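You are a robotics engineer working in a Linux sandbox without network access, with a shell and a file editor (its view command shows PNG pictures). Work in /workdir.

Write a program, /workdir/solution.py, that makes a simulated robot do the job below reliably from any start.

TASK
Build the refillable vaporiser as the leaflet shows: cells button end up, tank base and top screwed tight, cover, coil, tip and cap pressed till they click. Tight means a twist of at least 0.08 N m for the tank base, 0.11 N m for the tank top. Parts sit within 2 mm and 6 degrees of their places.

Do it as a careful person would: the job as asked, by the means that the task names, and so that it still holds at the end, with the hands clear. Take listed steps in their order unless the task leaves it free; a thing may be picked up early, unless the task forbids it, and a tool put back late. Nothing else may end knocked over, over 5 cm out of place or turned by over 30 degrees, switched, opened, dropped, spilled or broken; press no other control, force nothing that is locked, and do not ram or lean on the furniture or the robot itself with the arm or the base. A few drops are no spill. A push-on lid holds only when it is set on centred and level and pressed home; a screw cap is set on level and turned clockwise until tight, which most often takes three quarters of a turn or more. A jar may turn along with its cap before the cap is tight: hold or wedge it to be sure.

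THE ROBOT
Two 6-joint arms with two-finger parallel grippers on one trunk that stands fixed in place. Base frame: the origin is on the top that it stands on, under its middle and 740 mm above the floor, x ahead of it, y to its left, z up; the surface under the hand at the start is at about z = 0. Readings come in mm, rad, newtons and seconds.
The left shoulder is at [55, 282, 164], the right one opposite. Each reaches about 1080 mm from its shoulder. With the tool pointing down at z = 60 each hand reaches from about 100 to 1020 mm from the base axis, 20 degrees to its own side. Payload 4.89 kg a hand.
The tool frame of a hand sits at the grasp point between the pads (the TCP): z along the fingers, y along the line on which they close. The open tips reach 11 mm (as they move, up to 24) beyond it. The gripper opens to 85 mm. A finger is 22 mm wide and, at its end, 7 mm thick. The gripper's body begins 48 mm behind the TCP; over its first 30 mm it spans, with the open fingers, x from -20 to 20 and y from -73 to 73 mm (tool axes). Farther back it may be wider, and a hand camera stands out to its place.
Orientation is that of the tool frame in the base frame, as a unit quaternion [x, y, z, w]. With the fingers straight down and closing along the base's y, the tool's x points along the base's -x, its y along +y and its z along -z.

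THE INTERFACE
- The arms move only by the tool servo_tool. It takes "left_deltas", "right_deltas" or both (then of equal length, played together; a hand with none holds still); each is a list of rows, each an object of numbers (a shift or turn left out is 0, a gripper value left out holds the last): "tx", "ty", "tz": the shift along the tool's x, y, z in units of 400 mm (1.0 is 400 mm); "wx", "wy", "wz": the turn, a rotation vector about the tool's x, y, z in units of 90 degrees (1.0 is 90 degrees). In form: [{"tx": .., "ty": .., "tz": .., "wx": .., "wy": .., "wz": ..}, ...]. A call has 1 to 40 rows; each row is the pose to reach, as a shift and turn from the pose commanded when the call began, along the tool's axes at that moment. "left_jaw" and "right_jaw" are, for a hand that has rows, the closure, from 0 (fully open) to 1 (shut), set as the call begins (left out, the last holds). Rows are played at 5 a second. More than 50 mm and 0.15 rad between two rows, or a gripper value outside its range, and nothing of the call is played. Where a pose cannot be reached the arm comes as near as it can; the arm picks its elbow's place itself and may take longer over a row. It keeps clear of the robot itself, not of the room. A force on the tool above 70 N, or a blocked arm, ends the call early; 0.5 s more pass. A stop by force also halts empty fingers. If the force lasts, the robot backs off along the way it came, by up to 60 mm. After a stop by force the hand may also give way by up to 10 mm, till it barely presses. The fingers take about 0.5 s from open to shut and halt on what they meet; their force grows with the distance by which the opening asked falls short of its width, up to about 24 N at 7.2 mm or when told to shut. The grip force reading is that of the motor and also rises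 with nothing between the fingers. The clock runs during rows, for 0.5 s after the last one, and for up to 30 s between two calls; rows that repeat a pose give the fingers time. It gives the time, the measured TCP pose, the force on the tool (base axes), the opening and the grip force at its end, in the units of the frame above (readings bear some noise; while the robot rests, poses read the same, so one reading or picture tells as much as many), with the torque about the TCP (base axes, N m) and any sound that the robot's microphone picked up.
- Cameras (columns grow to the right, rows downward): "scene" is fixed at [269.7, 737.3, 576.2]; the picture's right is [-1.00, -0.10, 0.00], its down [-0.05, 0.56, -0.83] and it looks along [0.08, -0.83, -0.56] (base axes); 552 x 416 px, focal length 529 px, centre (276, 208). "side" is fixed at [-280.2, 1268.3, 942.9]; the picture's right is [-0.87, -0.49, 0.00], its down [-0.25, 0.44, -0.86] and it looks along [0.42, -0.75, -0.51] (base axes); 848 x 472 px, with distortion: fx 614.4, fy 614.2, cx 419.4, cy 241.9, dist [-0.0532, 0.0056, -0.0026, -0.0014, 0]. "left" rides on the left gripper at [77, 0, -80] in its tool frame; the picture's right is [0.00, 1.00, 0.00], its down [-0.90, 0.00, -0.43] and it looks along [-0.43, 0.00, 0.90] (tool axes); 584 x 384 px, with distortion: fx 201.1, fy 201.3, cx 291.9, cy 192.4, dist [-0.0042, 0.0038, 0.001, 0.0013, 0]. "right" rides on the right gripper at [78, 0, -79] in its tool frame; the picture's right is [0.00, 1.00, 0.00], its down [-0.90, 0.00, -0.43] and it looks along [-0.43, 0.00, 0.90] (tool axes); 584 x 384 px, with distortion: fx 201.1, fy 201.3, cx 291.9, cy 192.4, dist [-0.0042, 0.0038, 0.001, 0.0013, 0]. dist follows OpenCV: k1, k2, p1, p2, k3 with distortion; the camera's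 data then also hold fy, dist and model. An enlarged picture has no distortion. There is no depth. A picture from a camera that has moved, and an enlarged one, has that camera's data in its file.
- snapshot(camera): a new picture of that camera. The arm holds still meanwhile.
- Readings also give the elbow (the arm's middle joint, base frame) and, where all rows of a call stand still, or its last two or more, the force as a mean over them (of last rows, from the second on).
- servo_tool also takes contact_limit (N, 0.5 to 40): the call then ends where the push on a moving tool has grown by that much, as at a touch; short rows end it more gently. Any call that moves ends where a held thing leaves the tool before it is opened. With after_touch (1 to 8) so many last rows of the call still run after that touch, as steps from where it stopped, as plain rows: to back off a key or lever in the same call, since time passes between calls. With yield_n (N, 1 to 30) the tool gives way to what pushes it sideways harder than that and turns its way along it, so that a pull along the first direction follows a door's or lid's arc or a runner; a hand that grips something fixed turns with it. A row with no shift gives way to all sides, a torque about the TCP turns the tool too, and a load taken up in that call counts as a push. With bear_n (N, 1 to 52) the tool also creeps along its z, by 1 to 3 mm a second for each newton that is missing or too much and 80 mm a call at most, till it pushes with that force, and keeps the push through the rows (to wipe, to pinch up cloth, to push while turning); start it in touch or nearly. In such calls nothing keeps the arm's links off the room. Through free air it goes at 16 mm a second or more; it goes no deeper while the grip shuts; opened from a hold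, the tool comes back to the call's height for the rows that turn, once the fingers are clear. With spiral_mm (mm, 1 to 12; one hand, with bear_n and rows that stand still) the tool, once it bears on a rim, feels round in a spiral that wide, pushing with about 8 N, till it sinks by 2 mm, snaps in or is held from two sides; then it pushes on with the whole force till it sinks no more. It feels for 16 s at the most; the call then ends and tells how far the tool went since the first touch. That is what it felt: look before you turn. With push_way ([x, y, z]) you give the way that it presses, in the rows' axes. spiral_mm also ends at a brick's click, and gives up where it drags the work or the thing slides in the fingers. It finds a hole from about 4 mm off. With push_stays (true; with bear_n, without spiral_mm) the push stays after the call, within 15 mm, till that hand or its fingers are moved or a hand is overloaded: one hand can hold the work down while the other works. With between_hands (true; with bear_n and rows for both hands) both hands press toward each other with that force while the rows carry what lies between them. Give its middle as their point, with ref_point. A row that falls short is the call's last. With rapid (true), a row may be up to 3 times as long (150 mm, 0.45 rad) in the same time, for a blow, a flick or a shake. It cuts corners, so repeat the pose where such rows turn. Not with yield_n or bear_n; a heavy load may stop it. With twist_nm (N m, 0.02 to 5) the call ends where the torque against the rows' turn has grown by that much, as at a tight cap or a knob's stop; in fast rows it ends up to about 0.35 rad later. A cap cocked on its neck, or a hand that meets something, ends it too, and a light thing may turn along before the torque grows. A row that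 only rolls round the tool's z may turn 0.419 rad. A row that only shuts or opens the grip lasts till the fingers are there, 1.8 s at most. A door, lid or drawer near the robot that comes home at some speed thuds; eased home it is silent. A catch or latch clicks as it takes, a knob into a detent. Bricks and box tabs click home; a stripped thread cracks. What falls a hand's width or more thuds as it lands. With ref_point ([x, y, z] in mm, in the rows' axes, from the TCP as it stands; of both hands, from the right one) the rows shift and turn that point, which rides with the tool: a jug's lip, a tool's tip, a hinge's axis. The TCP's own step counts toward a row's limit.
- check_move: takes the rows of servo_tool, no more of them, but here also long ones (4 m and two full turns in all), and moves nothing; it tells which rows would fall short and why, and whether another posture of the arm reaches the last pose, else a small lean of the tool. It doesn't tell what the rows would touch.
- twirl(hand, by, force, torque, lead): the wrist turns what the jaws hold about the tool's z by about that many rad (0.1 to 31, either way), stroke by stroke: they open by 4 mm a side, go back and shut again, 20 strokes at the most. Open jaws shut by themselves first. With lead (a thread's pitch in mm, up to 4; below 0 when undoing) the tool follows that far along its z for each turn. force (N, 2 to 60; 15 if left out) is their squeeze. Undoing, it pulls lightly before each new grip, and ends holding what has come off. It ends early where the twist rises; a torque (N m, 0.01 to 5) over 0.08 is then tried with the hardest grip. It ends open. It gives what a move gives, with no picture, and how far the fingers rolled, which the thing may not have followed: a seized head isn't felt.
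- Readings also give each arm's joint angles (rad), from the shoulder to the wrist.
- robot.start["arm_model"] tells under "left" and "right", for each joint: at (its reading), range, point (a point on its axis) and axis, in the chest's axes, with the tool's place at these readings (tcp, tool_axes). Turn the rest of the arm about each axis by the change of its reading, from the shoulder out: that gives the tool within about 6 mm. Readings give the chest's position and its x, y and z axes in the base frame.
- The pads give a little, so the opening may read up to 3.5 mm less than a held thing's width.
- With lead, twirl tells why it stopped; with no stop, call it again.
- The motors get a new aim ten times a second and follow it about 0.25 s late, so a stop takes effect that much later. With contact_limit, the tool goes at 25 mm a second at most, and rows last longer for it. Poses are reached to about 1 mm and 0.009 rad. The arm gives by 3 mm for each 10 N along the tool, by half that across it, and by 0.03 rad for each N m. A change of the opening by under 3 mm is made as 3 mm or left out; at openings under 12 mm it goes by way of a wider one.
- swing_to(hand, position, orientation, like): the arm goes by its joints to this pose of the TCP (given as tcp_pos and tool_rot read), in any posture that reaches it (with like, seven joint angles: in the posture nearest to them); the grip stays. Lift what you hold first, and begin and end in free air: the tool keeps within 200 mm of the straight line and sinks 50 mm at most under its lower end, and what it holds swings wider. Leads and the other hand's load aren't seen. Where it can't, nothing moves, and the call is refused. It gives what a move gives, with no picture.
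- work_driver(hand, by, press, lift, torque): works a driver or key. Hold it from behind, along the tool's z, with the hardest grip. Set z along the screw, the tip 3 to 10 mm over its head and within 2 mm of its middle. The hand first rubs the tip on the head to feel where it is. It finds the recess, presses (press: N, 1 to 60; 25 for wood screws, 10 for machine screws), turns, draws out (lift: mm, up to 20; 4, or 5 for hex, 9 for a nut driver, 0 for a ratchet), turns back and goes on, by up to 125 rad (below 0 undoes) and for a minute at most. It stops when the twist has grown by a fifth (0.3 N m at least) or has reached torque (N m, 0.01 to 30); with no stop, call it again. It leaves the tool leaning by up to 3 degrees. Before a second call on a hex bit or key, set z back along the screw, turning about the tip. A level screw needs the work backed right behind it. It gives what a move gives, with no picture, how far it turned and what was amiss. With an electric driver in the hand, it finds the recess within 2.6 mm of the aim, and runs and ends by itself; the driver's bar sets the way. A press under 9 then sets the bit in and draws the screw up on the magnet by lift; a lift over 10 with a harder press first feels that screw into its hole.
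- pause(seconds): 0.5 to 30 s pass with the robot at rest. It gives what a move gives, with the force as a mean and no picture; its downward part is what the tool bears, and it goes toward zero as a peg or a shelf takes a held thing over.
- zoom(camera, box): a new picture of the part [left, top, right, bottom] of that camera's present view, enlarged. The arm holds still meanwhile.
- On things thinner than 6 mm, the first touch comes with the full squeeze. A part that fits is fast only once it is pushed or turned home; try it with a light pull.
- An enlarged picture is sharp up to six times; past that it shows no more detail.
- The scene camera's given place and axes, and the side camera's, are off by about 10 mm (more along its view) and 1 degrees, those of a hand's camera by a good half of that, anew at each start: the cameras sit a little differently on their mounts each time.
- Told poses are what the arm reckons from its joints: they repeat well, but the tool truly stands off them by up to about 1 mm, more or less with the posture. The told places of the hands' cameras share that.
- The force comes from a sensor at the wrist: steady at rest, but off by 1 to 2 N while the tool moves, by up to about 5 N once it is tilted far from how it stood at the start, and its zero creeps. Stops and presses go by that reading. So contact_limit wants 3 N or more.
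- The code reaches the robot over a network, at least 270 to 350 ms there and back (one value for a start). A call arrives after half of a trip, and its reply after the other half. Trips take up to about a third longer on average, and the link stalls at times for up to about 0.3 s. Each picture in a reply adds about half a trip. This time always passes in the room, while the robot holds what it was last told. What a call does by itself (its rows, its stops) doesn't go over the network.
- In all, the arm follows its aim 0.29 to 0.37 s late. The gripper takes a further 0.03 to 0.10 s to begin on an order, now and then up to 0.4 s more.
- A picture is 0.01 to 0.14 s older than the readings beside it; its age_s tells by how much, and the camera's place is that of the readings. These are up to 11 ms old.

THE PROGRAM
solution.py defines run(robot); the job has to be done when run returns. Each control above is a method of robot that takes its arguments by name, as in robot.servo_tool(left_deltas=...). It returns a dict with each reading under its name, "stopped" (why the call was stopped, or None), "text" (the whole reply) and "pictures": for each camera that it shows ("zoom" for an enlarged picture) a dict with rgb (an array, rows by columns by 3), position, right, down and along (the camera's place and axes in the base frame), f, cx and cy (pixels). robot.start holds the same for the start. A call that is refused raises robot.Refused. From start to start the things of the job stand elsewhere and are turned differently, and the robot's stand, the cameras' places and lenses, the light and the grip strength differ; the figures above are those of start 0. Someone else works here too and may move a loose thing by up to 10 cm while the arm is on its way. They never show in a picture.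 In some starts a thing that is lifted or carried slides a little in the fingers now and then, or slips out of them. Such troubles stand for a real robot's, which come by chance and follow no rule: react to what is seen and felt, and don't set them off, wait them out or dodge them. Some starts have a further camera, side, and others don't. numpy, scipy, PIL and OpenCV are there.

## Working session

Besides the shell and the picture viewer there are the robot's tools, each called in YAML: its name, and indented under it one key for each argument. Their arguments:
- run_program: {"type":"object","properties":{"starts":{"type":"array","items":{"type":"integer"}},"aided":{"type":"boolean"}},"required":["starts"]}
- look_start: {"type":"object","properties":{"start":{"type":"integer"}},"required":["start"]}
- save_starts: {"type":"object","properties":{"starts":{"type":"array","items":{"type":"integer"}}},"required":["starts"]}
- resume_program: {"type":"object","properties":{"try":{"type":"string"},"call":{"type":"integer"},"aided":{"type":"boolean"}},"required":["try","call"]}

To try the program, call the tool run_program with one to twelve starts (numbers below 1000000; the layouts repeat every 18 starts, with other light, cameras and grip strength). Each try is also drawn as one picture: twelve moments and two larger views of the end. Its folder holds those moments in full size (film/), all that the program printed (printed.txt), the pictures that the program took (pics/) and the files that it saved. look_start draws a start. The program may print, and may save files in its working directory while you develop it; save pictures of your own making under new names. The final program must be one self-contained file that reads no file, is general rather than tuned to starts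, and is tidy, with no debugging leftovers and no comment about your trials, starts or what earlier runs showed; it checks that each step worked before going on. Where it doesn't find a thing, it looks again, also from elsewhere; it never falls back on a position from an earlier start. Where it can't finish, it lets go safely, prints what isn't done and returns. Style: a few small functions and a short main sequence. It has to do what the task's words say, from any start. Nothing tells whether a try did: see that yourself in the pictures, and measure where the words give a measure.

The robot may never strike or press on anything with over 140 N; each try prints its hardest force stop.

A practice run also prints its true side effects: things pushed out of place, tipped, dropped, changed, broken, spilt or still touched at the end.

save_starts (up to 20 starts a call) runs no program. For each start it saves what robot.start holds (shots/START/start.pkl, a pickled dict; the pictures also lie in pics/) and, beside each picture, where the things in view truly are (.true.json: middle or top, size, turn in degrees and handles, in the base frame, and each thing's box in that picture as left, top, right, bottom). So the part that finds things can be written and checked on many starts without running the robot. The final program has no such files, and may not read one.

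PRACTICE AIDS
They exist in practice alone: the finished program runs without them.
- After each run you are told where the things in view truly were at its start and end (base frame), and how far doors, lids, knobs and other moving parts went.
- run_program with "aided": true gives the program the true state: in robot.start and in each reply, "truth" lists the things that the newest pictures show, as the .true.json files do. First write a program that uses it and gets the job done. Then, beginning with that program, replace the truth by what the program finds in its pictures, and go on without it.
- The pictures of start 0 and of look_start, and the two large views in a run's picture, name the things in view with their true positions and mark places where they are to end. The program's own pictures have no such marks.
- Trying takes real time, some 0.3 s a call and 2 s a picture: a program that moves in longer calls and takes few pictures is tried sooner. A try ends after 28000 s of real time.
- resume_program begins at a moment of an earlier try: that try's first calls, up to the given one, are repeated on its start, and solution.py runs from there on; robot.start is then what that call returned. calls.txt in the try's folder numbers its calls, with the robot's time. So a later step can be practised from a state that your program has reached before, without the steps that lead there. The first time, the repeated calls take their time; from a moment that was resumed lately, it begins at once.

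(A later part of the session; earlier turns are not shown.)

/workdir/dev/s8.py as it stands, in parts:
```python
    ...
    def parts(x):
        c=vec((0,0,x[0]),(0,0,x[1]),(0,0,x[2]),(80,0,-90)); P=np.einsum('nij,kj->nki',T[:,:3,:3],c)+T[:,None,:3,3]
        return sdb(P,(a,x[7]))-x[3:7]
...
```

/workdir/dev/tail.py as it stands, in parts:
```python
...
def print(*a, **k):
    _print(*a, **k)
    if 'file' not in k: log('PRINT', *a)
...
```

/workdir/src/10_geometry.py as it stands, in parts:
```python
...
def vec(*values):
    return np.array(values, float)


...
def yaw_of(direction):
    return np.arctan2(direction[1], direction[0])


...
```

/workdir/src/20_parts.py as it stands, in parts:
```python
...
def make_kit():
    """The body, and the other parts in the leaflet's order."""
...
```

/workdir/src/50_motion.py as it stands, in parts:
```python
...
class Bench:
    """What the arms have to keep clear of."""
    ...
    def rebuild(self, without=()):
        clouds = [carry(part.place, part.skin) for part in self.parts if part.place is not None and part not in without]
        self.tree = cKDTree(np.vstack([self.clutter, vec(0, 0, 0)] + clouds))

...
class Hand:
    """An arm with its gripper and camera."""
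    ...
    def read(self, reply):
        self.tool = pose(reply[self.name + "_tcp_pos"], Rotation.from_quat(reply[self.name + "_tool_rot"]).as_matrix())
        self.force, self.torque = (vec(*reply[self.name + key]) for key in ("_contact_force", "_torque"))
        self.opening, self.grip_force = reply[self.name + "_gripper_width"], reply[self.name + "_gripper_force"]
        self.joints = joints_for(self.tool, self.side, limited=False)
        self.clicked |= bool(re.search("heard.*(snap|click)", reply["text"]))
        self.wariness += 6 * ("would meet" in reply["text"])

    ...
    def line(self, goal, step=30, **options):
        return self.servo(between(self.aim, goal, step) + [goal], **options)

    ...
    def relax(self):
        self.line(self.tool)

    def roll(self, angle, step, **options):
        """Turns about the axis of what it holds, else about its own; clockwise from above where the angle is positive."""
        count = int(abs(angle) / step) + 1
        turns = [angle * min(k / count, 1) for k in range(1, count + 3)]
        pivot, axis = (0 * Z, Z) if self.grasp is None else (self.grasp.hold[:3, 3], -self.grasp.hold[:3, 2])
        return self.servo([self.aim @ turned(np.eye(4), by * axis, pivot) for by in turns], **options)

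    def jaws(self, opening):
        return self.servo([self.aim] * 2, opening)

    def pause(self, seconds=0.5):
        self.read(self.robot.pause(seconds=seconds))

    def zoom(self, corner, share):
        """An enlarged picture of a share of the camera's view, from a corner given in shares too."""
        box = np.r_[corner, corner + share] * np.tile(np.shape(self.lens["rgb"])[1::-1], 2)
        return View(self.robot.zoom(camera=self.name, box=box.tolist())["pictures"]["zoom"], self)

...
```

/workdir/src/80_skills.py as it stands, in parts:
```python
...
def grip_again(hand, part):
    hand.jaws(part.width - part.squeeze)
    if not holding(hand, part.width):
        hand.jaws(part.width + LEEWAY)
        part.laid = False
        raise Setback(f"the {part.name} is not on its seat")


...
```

run_program:
  starts: [90,91,93,100,101,103,105,107]
  aided: true

```text
start 90: the program ran to its end; ended at 2417 s after 1241 calls; force stops 0; side effects: none; picture: runs/051_start90/film.png
truly, at the start (base frame, mm): vaporiser body middle [365.0, 113.0, 38.0], turned 58.0 degrees; battery cell middle [327.0, 284.0, 33.0], turned 132.0 degrees; battery cell middle [287.0, 39.0, 33.0], turned -77.0 degrees; air ring middle [334.0, -79.0, 17.0], turned -89.0 degrees; seal ring middle [334.0, -131.0, 16.0], turned -90.0 degrees; tank tube middle [252.0, 110.0, 13.0], turned 132.0 degrees; cell cover middle [447.0, 291.0, 8.0], turned -8.0 degrees; tank base middle [245.0, -107.0, 15.0], turned 160.0 degrees; heating coil middle [405.0, 29.0, 6.0], turned -63.0 degrees; tank top middle [467.0, -205.0, 12.0], turned 139.0 degrees; drip tip middle [105.0, -83.0, 8.0], turned 130.0 degrees; dust cap middle [233.0, -22.0, 7.0], turned 60.0 degrees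; dosing plunger middle [384.0, 406.0, 63.0], turned -90.0 degrees; dosing plunger middle [384.0, 450.0, 63.0], turned -90.0 degrees; dosing plunger middle [384.0, 494.0, 63.0], turned -90.0 degrees; leaflet middle [618.0, 68.0, 133.0], turned -94.0 degrees
truly, at the end (base frame, mm): vaporiser body middle [321.0, 143.0, 16.0], turned 66.0 degrees; battery cell middle [318.0, 139.0, 16.0], turned 67.0 degrees; battery cell middle [309.0, 118.0, 16.0], turned 67.0 degrees; air ring middle [284.0, 187.0, 16.0], turned -114.0 degrees; seal ring middle [279.0, 189.0, 16.0], turned -114.0 degrees; tank tube middle [265.0, 195.0, 16.0], turned -113.0 degrees; cell cover middle [287.0, 140.0, 16.0], turned 66.0 degrees; tank base middle [287.0, 186.0, 16.0], turned -114.0 degrees; heating coil middle [269.0, 194.0, 16.0], turned 66.0 degrees; tank top middle [253.0, 201.0, 16.0], turned 66.0 degrees; drip tip middle [105.0, -83.0, 8.0], turned 130.0 degrees; dust cap middle [233.0, -22.0, 7.0], turned 60.0 degrees; leaflet middle [618.0, 68.0, 133.0], turned -94.0 degrees
Setback: the tank top is not on its seat
Setback: the body is not where it was seen
Setback: the body is not where it was seen
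Setback: the body is not where it was seen
Setback: the body is not where it was seen
Setback: the body is not where it was seen
Setback: the body is not where it was seen
Setback: the body is not where it was seen
Not done: tank top, drip tip, dust cap

start 91: the program ran to its end; ended at 1181 s after 580 calls; force stops 0; side effects: none; picture: runs/051_start91/film.png
truly, at the start (base frame, mm): vaporiser body middle [407.0, 107.0, 38.0], turned 155.0 degrees; battery cell middle [425.0, 213.0, 33.0], turned -91.0 degrees; battery cell middle [329.0, 11.0, 33.0], turned 93.0 degrees; air ring middle [334.0, -79.0, 17.0], turned -90.0 degrees; seal ring middle [334.0, -131.0, 16.0], turned -90.0 degrees; tank tube middle [470.0, -156.0, 13.0], turned 4.0 degrees; cell cover middle [214.0, 199.0, 8.0], turned -77.0 degrees; tank base middle [376.0, -287.0, 15.0], turned -95.0 degrees; heating coil middle [290.0, 100.0, 6.0], turned 17.0 degrees; tank top middle [429.0, 10.0, 12.0], turned -152.0 degrees; drip tip middle [234.0, 15.0, 8.0], turned -9.0 degrees; dust cap middle [269.0, -71.0, 7.0], turned -162.0 degrees; leaflet middle [594.0, 117.0, 133.0], turned -86.0 degrees; dosing plunger middle [384.0, 406.0, 63.0], turned -90.0 degrees; dosing plunger middle [384.0, 450.0, 63.0], turned -90.0 degrees; leaflet middle [608.0, 665.0, 133.0], turned -90.0 degrees
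truly, at the end (base frame, mm): vaporiser body middle [409.0, 109.0, 38.0], turned 160.0 degrees; battery cell middle [435.0, 99.0, 39.0], turned -109.0 degrees; battery cell middle [412.0, 108.0, 39.0], turned 134.0 degrees; air ring middle [384.0, 117.0, 89.0], turned -42.0 degrees; seal ring middle [384.0, 118.0, 95.0], turned -100.0 degrees; tank tube middle [384.0, 118.0, 110.0], turned -4.0 degrees; cell cover middle [424.0, 104.0, 68.0], turned -20.0 degrees; tank base middle [385.0, 118.0, 87.0], turned -40.0 degrees; heating coil middle [385.0, 118.0, 106.0], turned -82.0 degrees; tank top middle [385.0, 118.0, 123.0], turned -170.0 degrees; drip tip middle [385.0, 118.0, 140.0], turned -70.0 degrees; dust cap middle [385.0, 118.0, 147.0], turned -88.0 degrees; leaflet middle [594.0, 117.0, 133.0], turned -86.0 degrees; dosing plunger middle [384.0, 406.0, 63.0], turned -90.0 degrees; dosing plunger middle [384.0, 450.0, 63.0], turned -90.0 degrees; thumb nut middle [294.0, 415.0, 9.0], turned -90.0 degrees
The vaporiser is built.

start 93: the program ran to its end; ended at 1218 s after 578 calls; force stops 0; side effects: none; picture: runs/051_start93/film.png
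truly, at the start (base frame, mm): vaporiser body middle [365.0, -15.0, 38.0], turned -148.0 degrees; battery cell middle [468.0, 135.0, 33.0], turned 92.0 degrees; battery cell middle [371.0, -109.0, 33.0], turned 137.0 degrees; air ring middle [334.0, -179.0, 17.0], turned -90.0 degrees; seal ring middle [334.0, -231.0, 16.0], turned -90.0 degrees; tank tube middle [323.0, -371.0, 13.0], turned -66.0 degrees; cell cover middle [289.0, 217.0, 8.0], turned -134.0 degrees; tank base middle [304.0, 138.0, 15.0], turned -164.0 degrees; heating coil middle [166.0, -203.0, 6.0], turned 15.0 degrees; tank top middle [479.0, 81.0, 12.0], turned 163.0 degrees; drip tip middle [234.0, -217.0, 8.0], turned 50.0 degrees; dust cap middle [285.0, -34.0, 7.0], turned 38.0 degrees; leaflet middle [618.0, 29.0, 133.0], turned -92.0 degrees; dosing plunger middle [384.0, 306.0, 63.0], turned -90.0 degrees; dosing plunger middle [384.0, 350.0, 63.0], turned -90.0 degrees; dosing plunger middle [384.0, 394.0, 63.0], turned -90.0 degrees
truly, at the end (base frame, mm): vaporiser body middle [372.0, -24.0, 38.0], turned -164.0 degrees; battery cell middle [399.0, -16.0, 39.0], turned 63.0 degrees; battery cell middle [377.0, -23.0, 39.0], turned 138.0 degrees; air ring middle [347.0, -31.0, 89.0], turned -133.0 degrees; seal ring middle [348.0, -31.0, 95.0], turned -62.0 degrees; tank tube middle [348.0, -31.0, 110.0], turned -85.0 degrees; cell cover middle [388.0, -20.0, 68.0], turned 16.0 degrees; tank base middle [348.0, -31.0, 87.0], turned -148.0 degrees; heating coil middle [348.0, -31.0, 106.0], turned -78.0 degrees; tank top middle [348.0, -31.0, 123.0], turned 134.0 degrees; drip tip middle [348.0, -31.0, 140.0], turned -138.0 degrees; dust cap middle [348.0, -31.0, 147.0],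 turned 68.0 degrees; leaflet middle [618.0, 29.0, 133.0], turned -92.0 degrees; dosing plunger middle [384.0, 306.0, 63.0], turned -90.0 degrees; dosing plunger middle [384.0, 350.0, 63.0], turned -90.0 degrees; thumb nut middle [294.0, 315.0, 9.0], turned -90.0 degrees
The vaporiser is built.

start 100: the program ran to its end; ended at 1302 s after 620 calls; force stops 0; side effects: none; picture: runs/051_start100/film.png
truly, at the start (base frame, mm): vaporiser body middle [338.0, 322.0, 38.0], turned 129.0 degrees; battery cell middle [258.0, 316.0, 33.0], turned -73.0 degrees; battery cell middle [180.0, -54.0, 33.0], turned -34.0 degrees; air ring middle [234.0, -79.0, 17.0], turned -90.0 degrees; seal ring middle [234.0, -131.0, 16.0], turned -90.0 degrees; tank tube middle [220.0, -234.0, 13.0], turned 144.0 degrees; cell cover middle [266.0, 126.0, 8.0], turned -10.0 degrees; tank base middle [178.0, -113.0, 15.0], turned 6.0 degrees; heating coil middle [129.0, 104.0, 6.0], turned 47.0 degrees; tank top middle [203.0, 66.0, 12.0], turned -27.0 degrees; drip tip middle [198.0, 137.0, 8.0], turned -26.0 degrees; dust cap middle [156.0, 13.0, 7.0], turned 139.0 degrees; leaflet middle [513.0, 90.0, 133.0], turned -84.0 degrees; leaflet middle [508.0, 665.0, 133.0], turned -90.0 degrees; dosing plunger middle [284.0, 494.0, 63.0], turned -90.0 degrees; dosing plunger middle [284.0, 450.0, 63.0], turned -90.0 degrees
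truly, at the end (base frame, mm): vaporiser body middle [468.0, -218.0, 38.0], turned -15.0 degrees; battery cell middle [463.0, -216.0, 39.0], turned -164.0 degrees; battery cell middle [441.0, -210.0, 39.0], turned -50.0 degrees; air ring middle [492.0, -224.0, 89.0], turned -120.0 degrees; seal ring middle [492.0, -224.0, 95.0], turned -79.0 degrees; tank tube middle [492.0, -224.0, 110.0], turned -170.0 degrees; cell cover middle [452.0, -213.0, 68.0], turned -15.0 degrees; tank base middle [493.0, -224.0, 87.0], turned 116.0 degrees; tank top middle [493.0, -224.0, 123.0], turned 17.0 degrees; drip tip middle [493.0, -224.0, 140.0], turned -152.0 degrees; dust cap middle [493.0, -224.0, 147.0], turned -163.0 degrees; leaflet middle [513.0, 90.0, 133.0], turned -84.0 degrees
The vaporiser is built.

start 101: the program ran to its end; ended at 1379 s after 643 calls; force stops 0; side effects: none; picture: runs/051_start101/film.png
truly, at the start (base frame, mm): vaporiser body middle [183.0, 63.0, 38.0], turned -155.0 degrees; battery cell middle [475.0, 158.0, 33.0], turned -156.0 degrees; battery cell middle [459.0, 108.0, 33.0], turned -117.0 degrees; air ring middle [334.0, -179.0, 17.0], turned -90.0 degrees; seal ring middle [334.0, -231.0, 16.0], turned -90.0 degrees; tank tube middle [445.0, -7.0, 13.0], turned 102.0 degrees; cell cover middle [190.0, -90.0, 8.0], turned -138.0 degrees; tank base middle [402.0, -94.0, 15.0], turned 103.0 degrees; heating coil middle [447.0, -71.0, 6.0], turned -135.0 degrees; tank top middle [259.0, -333.0, 12.0], turned -19.0 degrees; drip tip middle [486.0, -146.0, 8.0], turned -17.0 degrees; dust cap middle [277.0, -215.0, 7.0], turned 57.0 degrees; leaflet middle [617.0, 16.0, 133.0], turned -90.0 degrees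; dosing plunger middle [384.0, 306.0, 63.0], turned -90.0 degrees; dosing plunger middle [384.0, 350.0, 63.0], turned -90.0 degrees
truly, at the end (base frame, mm): vaporiser body middle [187.0, 51.0, 38.0], turned 163.0 degrees; battery cell middle [191.0, 50.0, 39.0], turned 144.0 degrees; battery cell middle [214.0, 43.0, 39.0], turned 164.0 degrees; air ring middle [163.0, 59.0, 89.0], turned 175.0 degrees; seal ring middle [163.0, 59.0, 95.0], turned -180.0 degrees; tank tube middle [163.0, 59.0, 110.0], turned 40.0 degrees; cell cover middle [203.0, 46.0, 68.0], turned 163.0 degrees; tank base middle [163.0, 59.0, 87.0], turned 68.0 degrees; heating coil middle [163.0, 59.0, 106.0], turned -44.0 degrees; tank top middle [163.0, 59.0, 123.0], turned 16.0 degrees; drip tip middle [163.0, 59.0, 140.0], turned 148.0 degrees; dust cap middle [163.0, 59.0, 147.0], turned 116.0 degrees; thumb nut middle [294.0, 315.0, 9.0], turned -90.0 degrees; dosing plunger middle [384.0, 306.0, 63.0], turned -90.0 degrees; dosing plunger middle [384.0, 350.0, 63.0], turned -90.0 degrees; dosing plunger middle [384.0, 394.0, 63.0], turned -90.0 degrees
Setback: the drip tip has moved
The vaporiser is built.

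start 103: the program ran to its end; ended at 1267 s after 598 calls; force stops 0; side effects: none; picture: runs/051_start103/film.png
truly, at the start (base frame, mm): vaporiser body middle [146.0, 162.0, 38.0], turned -122.0 degrees; battery cell middle [324.0, 183.0, 33.0], turned -22.0 degrees; battery cell middle [230.0, 37.0, 33.0], turned 166.0 degrees; air ring middle [234.0, -129.0, 17.0], turned -90.0 degrees; seal ring middle [234.0, -181.0, 16.0], turned -90.0 degrees; tank tube middle [67.0, -92.0, 13.0], turned -34.0 degrees; cell cover middle [341.0, 278.0, 8.0], turned -141.0 degrees; tank base middle [144.0, -321.0, 15.0], turned -63.0 degrees; heating coil middle [206.0, -48.0, 6.0], turned -129.0 degrees; tank top middle [284.0, -45.0, 12.0], turned -86.0 degrees; drip tip middle [173.0, 44.0, 8.0], turned 41.0 degrees; dust cap middle [131.0, 57.0, 7.0], turned -89.0 degrees; dosing plunger middle [284.0, 356.0, 63.0], turned -90.0 degrees; dosing plunger middle [284.0, 400.0, 63.0], turned -90.0 degrees; dosing plunger middle [284.0, 444.0, 63.0], turned -90.0 degrees; leaflet middle [505.0, 41.0, 133.0], turned -90.0 degrees
truly, at the end (base frame, mm): vaporiser body middle [153.0, 155.0, 38.0], turned -134.0 degrees; battery cell middle [156.0, 158.0, 39.0], turned -5.0 degrees; battery cell middle [172.0, 175.0, 39.0], turned -178.0 degrees; air ring middle [135.0, 136.0, 89.0], turned -148.0 degrees; seal ring middle [135.0, 136.0, 95.0], turned -32.0 degrees; tank tube middle [135.0, 136.0, 110.0], turned 27.0 degrees; cell cover middle [164.0, 166.0, 68.0], turned -134.0 degrees; tank base middle [135.0, 136.0, 87.0], turned 43.0 degrees; heating coil middle [135.0, 136.0, 106.0], turned -106.0 degrees; tank top middle [135.0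, 136.0, 123.0], turned -129.0 degrees; drip tip middle [135.0, 136.0, 140.0], turned -118.0 degrees; dust cap middle [135.0, 136.0, 147.0], turned -73.0 degrees; dosing plunger middle [284.0, 356.0, 63.0], turned -90.0 degrees; thumb nut middle [194.0, 365.0, 9.0], turned -90.0 degrees; dosing plunger middle [284.0, 400.0, 63.0], turned -90.0 degrees; dosing plunger middle [284.0, 444.0, 63.0], turned -90.0 degrees
The vaporiser is built.

start 105: the program ran to its end; ended at 1219 s after 594 calls; force stops 0; side effects: none; picture: runs/051_start105/film.png
truly, at the start (base frame, mm): vaporiser body middle [219.0, -21.0, 38.0], turned -122.0 degrees; battery cell middle [206.0, 216.0, 33.0], turned -77.0 degrees; battery cell middle [194.0, -168.0, 33.0], turned -82.0 degrees; air ring middle [284.0, -179.0, 17.0], turned -90.0 degrees; seal ring middle [284.0, -231.0, 16.0], turned -90.0 degrees; tank tube middle [408.0, -24.0, 13.0], turned 26.0 degrees; cell cover middle [123.0, 88.0, 8.0], turned 2.0 degrees; tank base middle [225.0, -273.0, 15.0], turned -87.0 degrees; heating coil middle [349.0, -344.0, 6.0], turned 128.0 degrees; tank top middle [291.0, -91.0, 12.0], turned 75.0 degrees; drip tip middle [392.0, -113.0, 8.0], turned 84.0 degrees; dust cap middle [354.0, -18.0, 7.0], turned 106.0 degrees; leaflet middle [573.0, -31.0, 133.0], turned -94.0 degrees; dosing plunger middle [334.0, 306.0, 63.0], turned -90.0 degrees; dosing plunger middle [334.0, 350.0, 63.0], turned -90.0 degrees
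truly, at the end (base frame, mm): vaporiser body middle [231.0, -35.0, 38.0], turned -152.0 degrees; battery cell middle [256.0, -22.0, 39.0], turned -94.0 degrees; battery cell middle [235.0, -33.0, 39.0], turned -97.0 degrees; air ring middle [208.0, -47.0, 89.0], turned -167.0 degrees; seal ring middle [208.0, -47.0, 95.0], turned -158.0 degrees; tank tube middle [208.0, -47.0, 110.0], turned 22.0 degrees; cell cover middle [245.0, -27.0, 68.0], turned 28.0 degrees; tank base middle [208.0, -47.0, 87.0], turned -101.0 degrees; heating coil middle [208.0, -47.0, 106.0], turned 34.0 degrees; tank top middle [208.0, -47.0, 123.0], turned 57.0 degrees; drip tip middle [208.0, -47.0, 140.0], turned 154.0 degrees; dust cap middle [208.0, -47.0, 147.0], turned 132.0 degrees; leaflet middle [573.0, -31.0, 133.0], turned -94.0 degrees; dosing plunger middle [334.0, 306.0, 63.0], turned -90.0 degrees; thumb nut middle [244.0, 315.0, 9.0], turned -90.0 degrees
Setback: the seal ring has slid in the fingers
The vaporiser is built.

start 107: the program ran to its end; ended at 1626 s after 797 calls; force stops 0; side effects: none; picture: runs/051_start107/film.png
truly, at the start (base frame, mm): vaporiser body middle [232.0, 103.0, 38.0], turned -104.0 degrees; battery cell middle [267.0, 285.0, 33.0], turned 126.0 degrees; battery cell middle [303.0, 141.0, 33.0], turned -132.0 degrees; air ring middle [284.0, -79.0, 17.0], turned -90.0 degrees; seal ring middle [284.0, -131.0, 16.0], turned -90.0 degrees; tank tube middle [367.0, 73.0, 13.0], turned 57.0 degrees; cell cover middle [95.0, -84.0, 8.0], turned -55.0 degrees; tank base middle [403.0, -4.0, 15.0], turned 18.0 degrees; heating coil middle [181.0, -11.0, 6.0], turned -119.0 degrees; tank top middle [197.0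, -90.0, 12.0], turned -118.0 degrees; drip tip middle [91.0, 57.0, 8.0], turned 142.0 degrees; dust cap middle [338.0, 20.0, 7.0], turned 99.0 degrees; leaflet middle [559.0, -2.0, 133.0], turned -91.0 degrees; dosing plunger middle [334.0, 406.0, 63.0], turned -90.0 degrees
truly, at the end (base frame, mm): vaporiser body middle [241.0, 98.0, 38.0], turned -117.0 degrees; battery cell middle [253.0, 123.0, 39.0], turned 84.0 degrees; battery cell middle [243.0, 102.0, 39.0], turned 126.0 degrees; air ring middle [230.0, 76.0, 89.0], turned -116.0 degrees; seal ring middle [229.0, 75.0, 95.0], turned -144.0 degrees; tank tube middle [230.0, 75.0, 110.0], turned 0.0 degrees; cell cover middle [248.0, 113.0, 68.0], turned 64.0 degrees; tank base middle [230.0, 75.0, 87.0], turned 51.0 degrees; heating coil middle [230.0, 75.0, 106.0], turned 50.0 degrees; tank top middle [230.0, 75.0, 123.0], turned -114.0 degrees; drip tip middle [230.0, 75.0, 140.0], turned 97.0 degrees; dust cap middle [230.0, 75.0, 147.0], turned 17.0 degrees; leaflet middle [559.0, -2.0, 133.0], turned -91.0 degrees; dosing plunger middle [334.0, 406.0, 63.0], turned -90.0 degrees; thumb nut middle [244.0, 415.0, 9.0], turned -90.0 degrees; dosing plunger middle [334.0, 450.0, 63.0], turned -90.0 degrees
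Setback: the left arm fell short: stopped in row 5 (left hand): the held thing left the tool; the commanded pose is now the measured one
Setback: the left arm fell short: stopped in row 6 (left hand): the held thing left the tool; the commanded pose is now the measured one
Setback: the dust cap has slipped out
Setback: the dust cap is not on its seat
The vaporiser is built.
```

```bash
cd /workdir; grep -n "^[A-Z]" runs/051_start90/log.txt | sed -n '/tank top/,$p' | head -30; cat dev/show.sh
```

```text
554:SIGHT_SEAT body tank top cpu 142
560:INSPECT tank top cpu 145
567:TAKE cpu 148
569:STILL_THERE tank top cpu 149
572:STILL_THERE tank top cpu 149
575:SIGHT_HOLD tank top cpu 149
580:LAY body tank top cpu 149
582:STILL_THERE body cpu 149
584:SIGHT_HOLD tank top cpu 150
588:SLIP_IN tank top cpu 150
593:FASTEN body tank top cpu 150
594:SCREW body tank top cpu 150
620:PRINT Setback: the tank top is not on its seat
621:RECOVER body cpu 151
623:FIND_PARTS cpu 151
635:FIND_PARTS cpu 178
647:INSPECT body cpu 204
652:PRINT Setback: the body is not where it was seen
653:RECOVER body cpu 215
654:FIND_PARTS cpu 215
666:INSPECT body cpu 241
671:PRINT Setback: the body is not where it was seen
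672:RECOVER body cpu 251
673:FIND_PARTS cpu 251
685:INSPECT body cpu 279
690:PRINT Setback: the body is not where it was seen
691:RECOVER body cpu 283
692:FIND_PARTS cpu 283
704:INSPECT body cpu 306
709:PRINT Setback: the body is not where it was seen
#!/bin/bash
# dev/show.sh RUN FROM TO : condensed log between call numbers
awk -v a=$2 -v b=$3 '{ if (match($0,/^   #[0-9]+/)) n=substr($1,2)+0; if (n>=a && n<=b) print }' /workdir/runs/$1/log.txt | grep -v -E '^(SIGHT_HOLD|CHECK_HOLD|SIGHT_SEAT|FASTEN|LAY)|^STILL' | sed -E 's/\(left hand\).*asked.*//; s/ cpu [0-9]+//; s/ z\[0.0, 0.0, 1.0\]//; s/ +/ /g; s/stopped in row [0-9]+ \(left hand\)://; s/ Tz -?0.0[0-4]?( |$)/ /' | cut -c1-170
```

View /workdir/runs/051_start90/film.png

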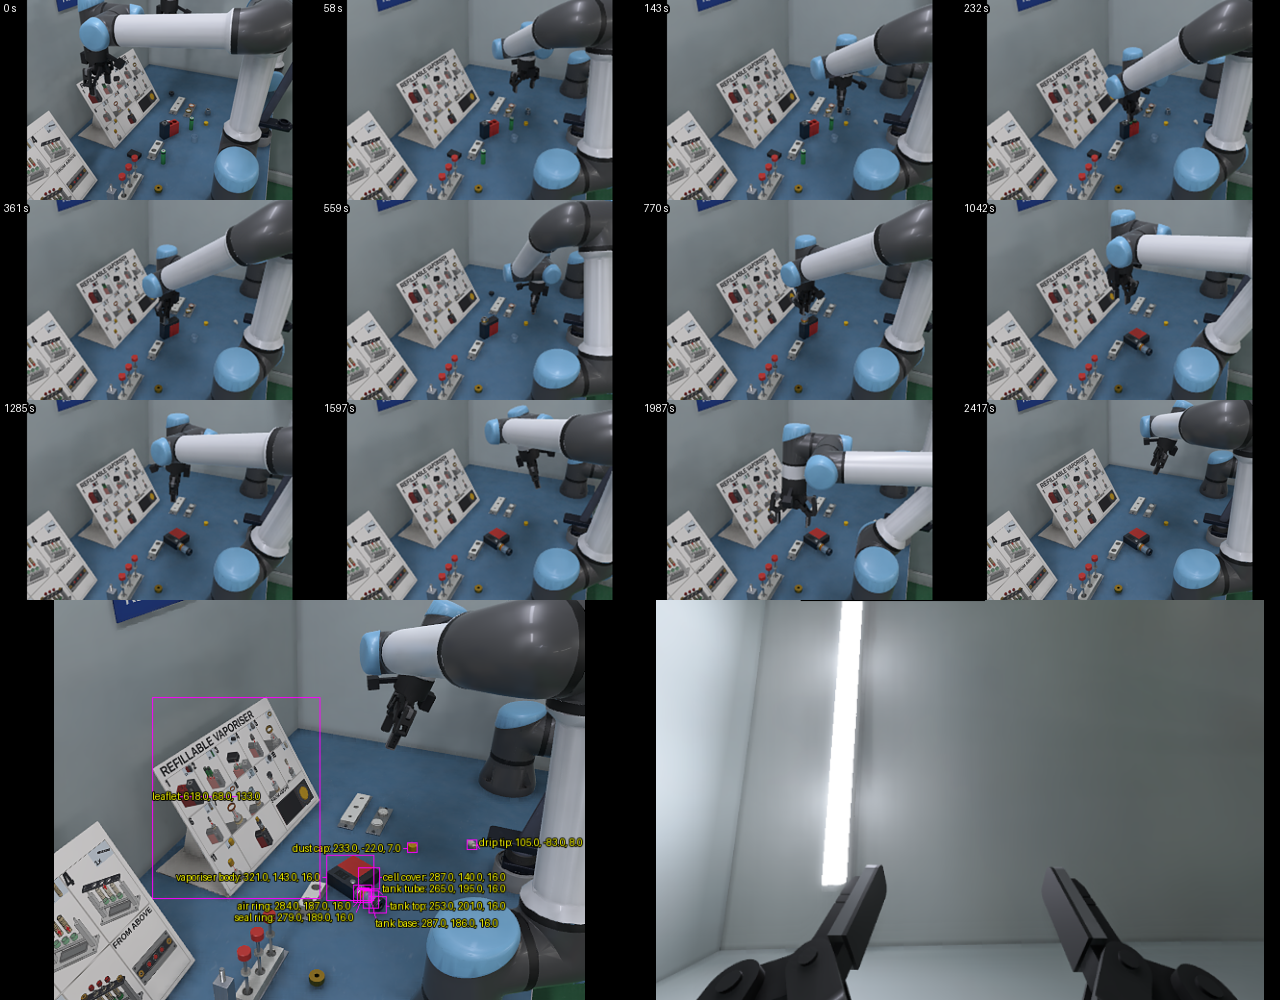

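```bash
cd /workdir; sed -n '580,622p' runs/051_start90/log.txt | cut -c1-210; ls runs/051_start90/film; tail -n +1 runs/051_start90/calls.txt | sed -n '495,500p'
```

```text
LAY body tank top cpu 149
   #411 t806 l18  p 380.4 134.4 174.1 F -1 -0.4 1.1 Tz -0.02 w 30.0 36.1 
STILL_THERE body cpu 149
  fit k[115] still_there body borne 0.56 moved [-0.18 -0.15 -0.11] 0.0deg -> [369.  110.7  -0.1] yaw 64.4 z[-0.0, -0.0, 1.0] (vs truth@412 [-0.  -0.3 -0.1] tilt 0 yaw 64.0)
SIGHT_HOLD tank top cpu 150
  fit k[116] sight_hold tank top borne 0.66 moved [ 0.06 -0.16  0.01] 0.1deg -> [380.6 134.6 135.1] yaw 34.1 z[-0.008, -0.012, 1.0] (vs truth@413 [ 0.5  0.5 -1.9] tilt 1 yaw 173.0)
  fit k[117] sight_hold tank top borne 0.66 moved [ 0.06 -0.16  0.01] 0.1deg -> [380.6 134.6 135.1] yaw 34.1 z[-0.008, -0.012, 1.0] (vs truth@413 [ 0.5  0.5 -1.9] tilt 1 yaw 173.0)
  slide 0.1
SLIP_IN tank top cpu 150
   #414 t810 l2  p 380.4 134.4 174.1 F -1 -0.5 1.3 Tz -0.02 w 30.0 35.6 
   #415 t813 l13 contact=4 p 380.9 134.5 152.9 F -1.7 -0.3 1.5 Tz -0.03 w 30.0 36.2 stopped in row 11 changed by as much as was asked
   #416 t816 l8 bear=6 p 380.6 134.5 152.9 F -1.8 1 6.5 Tz -0.01 w 30.0 36.0 
   #417 t817 l2  p 380.6 134.5 152.9 F -1.1 -0.7 -1.4 Tz -0.01 w 30.0 35.2 
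FASTEN body tank top cpu 150
SCREW body tank top cpu 150
   #418 t824 l32 bear=9 twist=0.07 p 380.6 134.2 152 F -0.6 2 8.2 Tz -0.01 w 30.0 44.4 
   #419 t826 l2  p 380.7 134.3 152 F -0.7 0.2 1.3 Tz -0.03 w 30.0 44.1 
   #420 t827 l2 jaw=42 p 380.6 134.3 152 F -1.2 -0.4 1.1 Tz -0.03 w 41.6 0.1 
   #421 t829 l2  p 380.7 134.3 152 F -1 -0.3 0.8 Tz -0.03 w 41.6 0.0 
   #422 t833 l17  p 380.6 134.3 151.7 F -0.9 -0.6 1.2 Tz -0.02 w 41.6 0.0 
   #423 t835 l2 jaw=21 p 380.8 134.5 151.9 F 0.1 0.6 1.4 Tz -0.03 w 29.6 36.8 
   #424 t844 l31 bear=9 twist=0.07 p 381.3 133.6 150.4 F -1.6 0.8 11 Tz -0.02 w 30.0 36.2 
   #425 t845 l2  p 380.6 134.1 150.5 F -0.8 -0.4 1.4 Tz -0.02 w 30.0 36.0 
   #426 t847 l2 jaw=42 p 380.5 134.1 150.4 F -1 -0.8 1 Tz -0.03 w 41.6 0.1 
   #427 t848 l2  p 380.5 134.2 150.4 F -1.1 -0.6 0.9 Tz -0.03 w 41.6 0.1 
   #428 t853 l17  p 379.6 134.3 150.8 F -0.9 -0.5 0.7 Tz -0.03 w 41.6 0.0 
   #429 t855 l2 jaw=21 p 379.9 134.7 151 F -0.4 -0.5 1.1 Tz -0.03 w 29.6 44.3 
   #430 t864 l31 bear=9 twist=0.07 p 380.5 133.9 150.2 F -2.3 1 8.8 Tz -0.02 w 29.6 44.2 
   #431 t865 l2  p 380.4 134 150.2 F -1.3 -0.1 1.1 Tz -0.05 w 29.6 44.7 
   #432 t867 l2 jaw=42 p 380.4 134 150.2 F -1.1 -0.4 1.1 Tz -0.03 w 42.4 0.0 
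   #433 t868 l2  p 380.4 134 150.2 F -1.2 -0.7 1.1 Tz -0.02 w 42.4 0.1 
   #434 t873 l17  p 380.3 134.4 150.4 F -1.1 -1 1.7 Tz -0.03 w 42.8 0.0 
   #435 t875 l2 jaw=21 p 379.9 134.6 150.5 F 0.6 0.7 1.5 Tz 0.0 w 29.6 43.7 
   #436 t882 l31 bear=9 twist=0.07 p 379.9 134 149.8 F -2.2 1.3 9 Tz -0.01 w 29.6 43.7 
   #437 t884 l2  p 379.7 134.1 150.2 F -1.4 -0.5 0.9 Tz -0.03 w 29.6 43.9 
   #438 t887 l2 jaw=42 p 380.1 135.1 150.8 F -0.5 1.9 1.7 Tz -0.03 w 42.8 1.0 
   #439 t888 l2  p 379.9 134.6 150.7 F -0.7 1 0.8 Tz -0.03 w 42.4 0.8 
   #440 t893 l17  p 379.9 134.4 150.5 F -1.1 -0.5 1 Tz -0.02 w 42.4 0.0 heard: thud
   #441 t894 l2 jaw=21 p 379.9 134.4 150.4 F -1.3 -0.6 0.9 Tz -0.02 w 21.7 0.0 
   #442 t896 l2 jaw=42 p 379.9 134.4 150.4 F -1.5 -0.6 1 Tz -0.02 w 42.4 0.0 
PRINT Setback: the tank top is not on its seat
RECOVER body cpu 151
   #443 t898 l4  p 379.4 134.2 191.1 F -1.3 -0.7 0.7 Tz -0.04 w 42.4 0.0 
00_0s.png
01_58s.png
02_143s.png
03_232s.png
04_361s.png
05_559s.png
06_770s.png
07_1042s.png
08_1285s.png
09_1597s.png
10_1987s.png
11_2417s.png
495 988.0 s zoom
496 988.5 s zoom
497 989.0 s zoom
498 989.5 s zoom
499 992.6 s servo_tool
500 992.9 s zoom
```

```bash
cd /workdir; cp solution.py dev/sol_051.py; cp -r src dev/src_051; cat > solution.py <<'E'
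import numpy as np, cv2
def run(robot):
    def show(tag, r):
        print(tag, r['left_tcp_pos'], r['left_contact_force'], r['left_torque'], r['left_gripper_width'], r['left_gripper_force'], [(t['name'], t['centre'], t.get('tilt')) for t in r.get('truth') or [] if t['name'] in ('vaporiser body','tank top')])
    show('start', robot.start)
    r = robot.zoom(camera='left', box=[212, 150, 372, 310]); show('z', r)
    r = robot.zoom(camera='scene', box=[180, 190, 300, 310]); show('z', r)
    show('pause', robot.pause(seconds=2))
E
grep -n "PRINT\|thud\|left the tool" runs/051_start107/log.txt | cut -c1-200
```

```text
483:   #345 t690 l13  p 282.5 -104.2 201.3 F 0.7 -0.7 0.2 Tz 0.0 w 27.3 0.0 stopped in row 5 the held thing left the tool
484:PRINT Setback: the left arm fell short: stopped in row 5 (left hand): the held thing left the tool; the commanded pose is now the measured one
535:   #401 t803 l17  p 321 -203.5 190.3 F 0.4 -0.7 -0.7 Tz 0.01 w 14.0 0.1 heard: thud | stopped in row 6 the held thing left the tool
536:PRINT Setback: the left arm fell short: stopped in row 6 (left hand): the held thing left the tool; the commanded pose is now the measured one
611:   #476 t951 l2  p 226.2 77.6 129.2 F 0.1 -0.4 2 Tz 0.01 w 17.5 0.5 stopped in row 2 the held thing left the tool
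881:   #658 t1344 l12  p 229.2 75.4 192 F 1.1 -0.6 -0.1 Tz -0.01 w 17.1 0.0 heard: thud
884:PRINT Setback: the dust cap has slipped out
903:PRINT Setback: the dust cap is not on its seat
1058:PRINT The vaporiser is built.
```

resume_program:
  try: "051_start90"
  call: 438
  aided: true

```text
start 90: the program crashed; ended at 887 s after 1 calls; force stops 0; side effects: w tank top is still touched; picture: runs/052_start90/film.png
truly, at the start (base frame, mm): vaporiser body middle [365.0, 113.0, 38.0], turned 58.0 degrees; battery cell middle [327.0, 284.0, 33.0], turned 132.0 degrees; battery cell middle [287.0, 39.0, 33.0], turned -77.0 degrees; air ring middle [334.0, -79.0, 17.0], turned -89.0 degrees; seal ring middle [334.0, -131.0, 16.0], turned -90.0 degrees; tank tube middle [252.0, 110.0, 13.0], turned 132.0 degrees; cell cover middle [447.0, 291.0, 8.0], turned -8.0 degrees; tank base middle [245.0, -107.0, 15.0], turned 160.0 degrees; heating coil middle [405.0, 29.0, 6.0], turned -63.0 degrees; tank top middle [467.0, -205.0, 12.0], turned 139.0 degrees; drip tip middle [105.0, -83.0, 8.0], turned 130.0 degrees; dust cap middle [233.0, -22.0, 7.0], turned 60.0 degrees; dosing plunger middle [384.0, 406.0, 63.0], turned -90.0 degrees; dosing plunger middle [384.0, 450.0, 63.0], turned -90.0 degrees; dosing plunger middle [384.0, 494.0, 63.0], turned -90.0 degrees; leaflet middle [618.0, 68.0, 133.0], turned -94.0 degrees
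truly, at the end (base frame, mm): vaporiser body middle [372.0, 120.0, 39.0], turned 65.0 degrees; battery cell middle [370.0, 116.0, 39.0], turned 139.0 degrees; battery cell middle [361.0, 95.0, 39.0], turned -27.0 degrees; air ring middle [382.0, 143.0, 91.0], turned -114.0 degrees; seal ring middle [383.0, 142.0, 96.0], turned -39.0 degrees; tank tube middle [382.0, 142.0, 111.0], turned -177.0 degrees; cell cover middle [365.0, 105.0, 69.0], turned 65.0 degrees; tank base middle [382.0, 142.0, 88.0], turned -135.0 degrees; heating coil middle [382.0, 142.0, 107.0], turned 117.0 degrees; tank top middle [382.0, 142.0, 125.0], turned 39.0 degrees; drip tip middle [105.0, -83.0, 8.0], turned 130.0 degrees; dust cap middle [233.0, -22.0, 7.0], turned 60.0 degrees; leaflet middle [618.0, 68.0, 133.0], turned -94.0 degrees; dosing plunger middle [384.0, 406.0, 63.0], turned -90.0 degrees; dosing plunger middle [384.0, 450.0, 63.0], turned -90.0 degrees; thumb nut middle [294.0, 415.0, 9.0], turned -90.0 degrees
start [380.1, 134.9, 150.9] [-0.5, 1.9, 1.7] [0.09, -0.17, -0.03] 42.8 1.1 [('vaporiser body', [372.0, 120.0, 39.0], 1), ('tank top', [382.0, 142.0, 125.0], 1)]
Traceback (most recent call last):
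  File "solution.py", line 6, in run
    r = robot.zoom(camera='left', box=[212, 150, 372, 310]); show('z', r)
                                                             ~~~~^^^^^^^^
  File "solution.py", line 4, in show
    print(tag, r['left_tcp_pos'], r['left_contact_force'], r['left_torque'], r['left_gripper_width'], r['left_gripper_force'], [(t['name'], t['centre'], t.get('tilt')) for t in r.get('truth') or [] if t['name'] in ('vaporiser body','tank top')])
               ~^^^^^^^^^^^^^^^^
KeyError: 'left_tcp_pos'
```

```bash
cd /workdir; ls runs/052_start90/pics | tail -n 4; grep -n "^43[0-8] " runs/052_start90/calls.txt; cat > solution.py <<'E'
import numpy as np, cv2
def run(robot):
    def show(tag, r):
        print(tag, r['left_tcp_pos'], r['left_tool_rot'], r['left_contact_force'], r['left_torque'], r['left_gripper_width'], r['left_gripper_force'], [(t['name'], t['centre'], t.get('tilt')) for t in r.get('truth') or [] if t['name'] in ('vaporiser body','tank top')])
    show('start', robot.start)
    robot.zoom(camera='left', box=[212, 200, 372, 320])
    robot.zoom(camera='scene', box=[170, 190, 290, 300])
    show('pause', robot.pause(seconds=2))
    for w in (21, 42, 42):
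        show('jaw %d' % w, robot.servo_tool(left_deltas=[{}, {}], left_jaw=1 - w / 85))
E
```

```text
488_zoom.json
488_zoom.png
430:430 864.0 s servo_tool
431:431 865.3 s servo_tool
432:432 866.9 s servo_tool
433:433 868.2 s servo_tool
434:434 872.7 s servo_tool
435:435 874.8 s servo_tool
436:436 882.0 s servo_tool
437:437 884.2 s servo_tool
438:438 886.6 s servo_tool
```

resume_program:
  try: "051_start90"
  call: 438
  aided: true

```text
start 90: the program ran to its end; ended at 895 s after 6 calls; force stops 0; side effects: w tank top is still touched; picture: runs/053_start90/film.png
truly, at the start (base frame, mm): vaporiser body middle [365.0, 113.0, 38.0], turned 58.0 degrees; battery cell middle [327.0, 284.0, 33.0], turned 132.0 degrees; battery cell middle [287.0, 39.0, 33.0], turned -77.0 degrees; air ring middle [334.0, -79.0, 17.0], turned -89.0 degrees; seal ring middle [334.0, -131.0, 16.0], turned -90.0 degrees; tank tube middle [252.0, 110.0, 13.0], turned 132.0 degrees; cell cover middle [447.0, 291.0, 8.0], turned -8.0 degrees; tank base middle [245.0, -107.0, 15.0], turned 160.0 degrees; heating coil middle [405.0, 29.0, 6.0], turned -63.0 degrees; tank top middle [467.0, -205.0, 12.0], turned 139.0 degrees; drip tip middle [105.0, -83.0, 8.0], turned 130.0 degrees; dust cap middle [233.0, -22.0, 7.0], turned 60.0 degrees; dosing plunger middle [384.0, 406.0, 63.0], turned -90.0 degrees; dosing plunger middle [384.0, 450.0, 63.0], turned -90.0 degrees; dosing plunger middle [384.0, 494.0, 63.0], turned -90.0 degrees; leaflet middle [618.0, 68.0, 133.0], turned -94.0 degrees
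truly, at the end (base frame, mm): vaporiser body middle [372.0, 119.0, 39.0], turned 65.0 degrees; air ring middle [382.0, 141.0, 91.0], turned -114.0 degrees; seal ring middle [382.0, 142.0, 96.0], turned -39.0 degrees; tank tube middle [382.0, 141.0, 111.0], turned -177.0 degrees; cell cover middle [365.0, 104.0, 69.0], turned 64.0 degrees; tank base middle [382.0, 141.0, 88.0], turned -136.0 degrees; heating coil middle [382.0, 141.0, 107.0], turned 117.0 degrees; tank top middle [382.0, 141.0, 125.0], turned 39.0 degrees; drip tip middle [105.0, -83.0, 8.0], turned 130.0 degrees; dust cap middle [233.0, -22.0, 7.0], turned 60.0 degrees; leaflet middle [618.0, 68.0, 133.0], turned -94.0 degrees; dosing plunger middle [384.0, 406.0, 63.0], turned -90.0 degrees; dosing plunger middle [384.0, 450.0, 63.0], turned -90.0 degrees; thumb nut middle [294.0, 415.0, 9.0], turned -90.0 degrees; dosing plunger middle [384.0, 494.0, 63.0], turned -90.0 degrees; thumb nut middle [294.0, 485.0, 9.0], turned -90.0 degrees
start [380.1, 134.9, 150.9] [0.999, -0.047, 0.004, -0.002] [-0.5, 1.9, 1.7] [0.09, -0.17, -0.03] 42.8 1.1 [('vaporiser body', [372.0, 120.0, 39.0], 1), ('tank top', [382.0, 142.0, 125.0], 1)]
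pause [380.0, 134.8, 150.5] [0.999, -0.047, 0.004, -0.002] [-0.9, 1.3, 0.8] [0.09, -0.22, -0.03] 42.8 0.7 [('vaporiser body', [372.0, 120.0, 39.0], 1), ('tank top', [382.0, 142.0, 125.0], 1)]
jaw 21 [379.7, 134.1, 150.8] [0.999, -0.047, 0.004, -0.002] [-1.1, 0.6, 0.8] [-0.02, -0.15, -0.03] 29.6 36.6 [('vaporiser body', [372.0, 117.0, 41.0], 4), ('tank top', [382.0, 134.0, 128.0], 4)]
jaw 42 [379.8, 134.3, 150.7] [0.999, -0.047, 0.004, -0.002] [-0.8, 0.8, 0.9] [0.11, -0.16, -0.03] 42.0 1.5 [('vaporiser body', [372.0, 119.0, 39.0], 1), ('tank top', [382.0, 141.0, 125.0], 1)]
jaw 42 [379.8, 134.3, 150.6] [0.999, -0.047, 0.004, -0.002] [-0.8, 0.8, 0.5] [0.11, -0.16, -0.03] 42.0 0.5 [('vaporiser body', [372.0, 119.0, 39.0], 1), ('tank top', [382.0, 141.0, 125.0], 1)]
```

```bash
cd /workdir; ls runs/053_start90/pics | grep png | tail -n 9; python - <<'E'
import cv2,glob,numpy as np
f=sorted(glob.glob('/workdir/runs/053_start90/pics/*_zoom.png'))[-2:]
ims=[cv2.imread(x) for x in f]; h=max(i.shape[0] for i in ims)
cv2.imwrite('/workdir/pics/stuck.png',np.hstack([cv2.resize(i,None,fx=520/i.shape[0],fy=520/i.shape[0]) for i in ims]))
E
```

```text
489_zoom.png
490_zoom.png
```

View /workdir/pics/stuck.png

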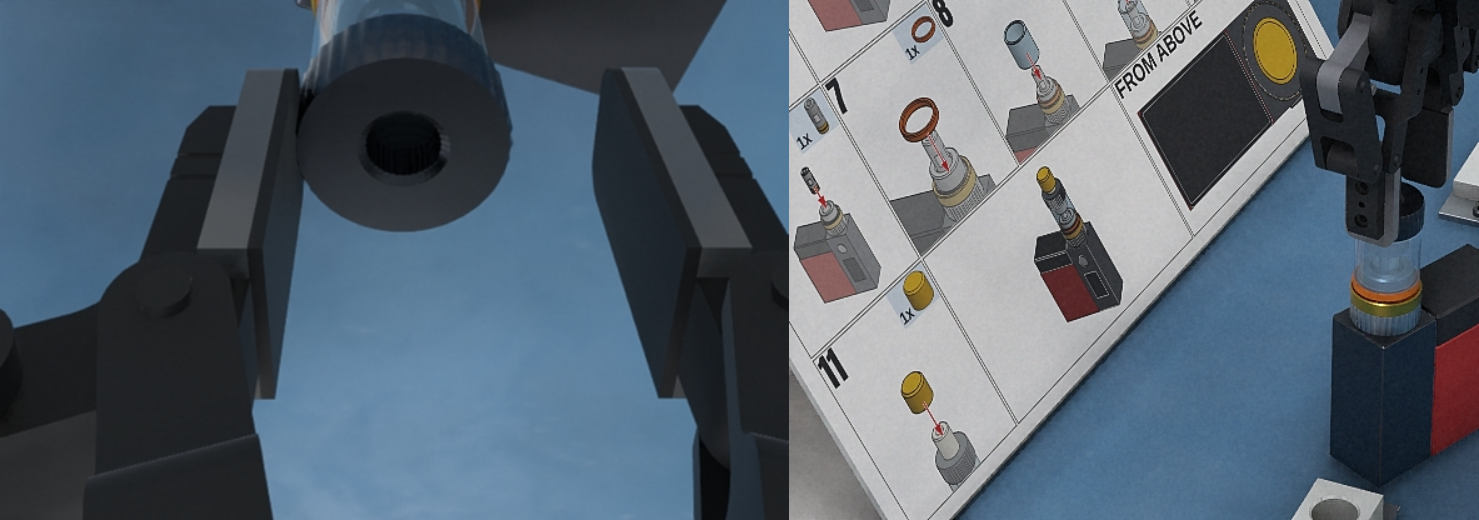

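```bash
cd /workdir; ls dev; cat > dev/tail_walk.py <<'E'

import pickle
np.set_printoptions(precision=1, suppress=True, linewidth=200)
def run(robot):
    body, *parts = make_kit(); bench = Bench([body]); bench.rebuild()
    robot.start["pictures"] = {n: dict(rgb=np.zeros((384,584,3)), f=201.1, cx=292, cy=192) for n in ("left", "right")}
    hand, other = Hand(robot, "left", bench), Hand(robot, "right", bench); hand.other, other.other = other, hand
    part = parts[8]; read = hand.read
    def show(tag, r):
        T = {t['name']: t for t in r.get('truth') or []}
        b, t = T['vaporiser body'], T['tank top']
        print(tag, vec(*r['left_tcp_pos']), 'yaw %.0f' % np.degrees(yaw_of(hand.tool[:3, 1])), 'lean', hand.tool[:2, 2] * 57.3, 'F', r['left_contact_force'], 'T', r['left_torque'], 'w', r['left_gripper_width'], r['left_gripper_force'], 'body', b['centre'], b['tilt'], b['yaw'], 'top', t['centre'], t['tilt'])
    def reading(r): read(r); show('', r)
    hand.read = reading; show('start', robot.start)
    for stroke in range(3):
        print('stroke', stroke)
        grip_again(hand, part)
        hand.roll(5.6, .2, bear_n=9, twist_nm=.07)
        hand.relax(); goal = hand.tool; hand.jaws(60); hand.line(goal)
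        hand.roll(-5.6, .4)
E
cat src/*.py dev/tail_walk.py > solution.py
```

```text
M006.pkl
build.sh
c1.py
c10.py
c2.py
c3.py
c4.py
c5.py
c6.py
c7.py
c8.py
c9.py
cal1.py
cal2.py
cal_005_start15_left_cam.pkl
cal_005_start15_left_tcp.pkl
cal_005_start15_right_cam.pkl
cal_005_start15_right_tcp.pkl
cal_005_start3_left_cam.pkl
cal_005_start3_left_tcp.pkl
cal_005_start3_right_cam.pkl
cal_005_start3_right_tcp.pkl
chk.py
col.py
crops.py
dbg.py
e1.py
e2.py
e3.py
ed.py
explib.py
h1.py
h2.py
kin.py
ks.py
lib.py
m1.py
mem.py
mosaic.py
mount0.npy
mount1.npy
mount10.npy
mount11.npy
mount12.npy
mount13.npy
mount14.npy
mount15.npy
mount16.npy
mount17.npy
mount2.npy
mount3.npy
mount4.npy
mount5.npy
mount6.npy
mount7.npy
mount8.npy
mount9.npy
ortho.py
p1.py
p2.py
p3.py
p4.py
p5.py
pic.py
q1.py
q2.py
q3.py
q4.py
q5.py
s1.py
s2.py
s3.py
s4.py
s5.py
s6.py
s7.py
s8.py
sb.sh
scene0.pkl
scene1.pkl
scene10.pkl
scene11.pkl
scene12.pkl
scene13.pkl
scene14.pkl
scene15.pkl
scene16.pkl
scene17.pkl
scene2.pkl
scene3.pkl
scene4.pkl
scene5.pkl
scene6.pkl
scene7.pkl
scene8.pkl
scene9.pkl
scenes_047
sheet.py
show.sh
sol_048.py
sol_051.py
src_041
src_043
src_047
src_048
src_051
src_ctx5
stations.py
t1.py
t2.py
t3.py
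t4.py
t5.py
tail.py
tail_a.py
tail_b.py
tail_drop.py
tail_hook.py
tail_probe.py
tail_seal.py
tail_twist.py
tamps.py
tube.py
vis0.py
w1.py
w2.py
x1.py
x2.py
x3.py
x4.py
```

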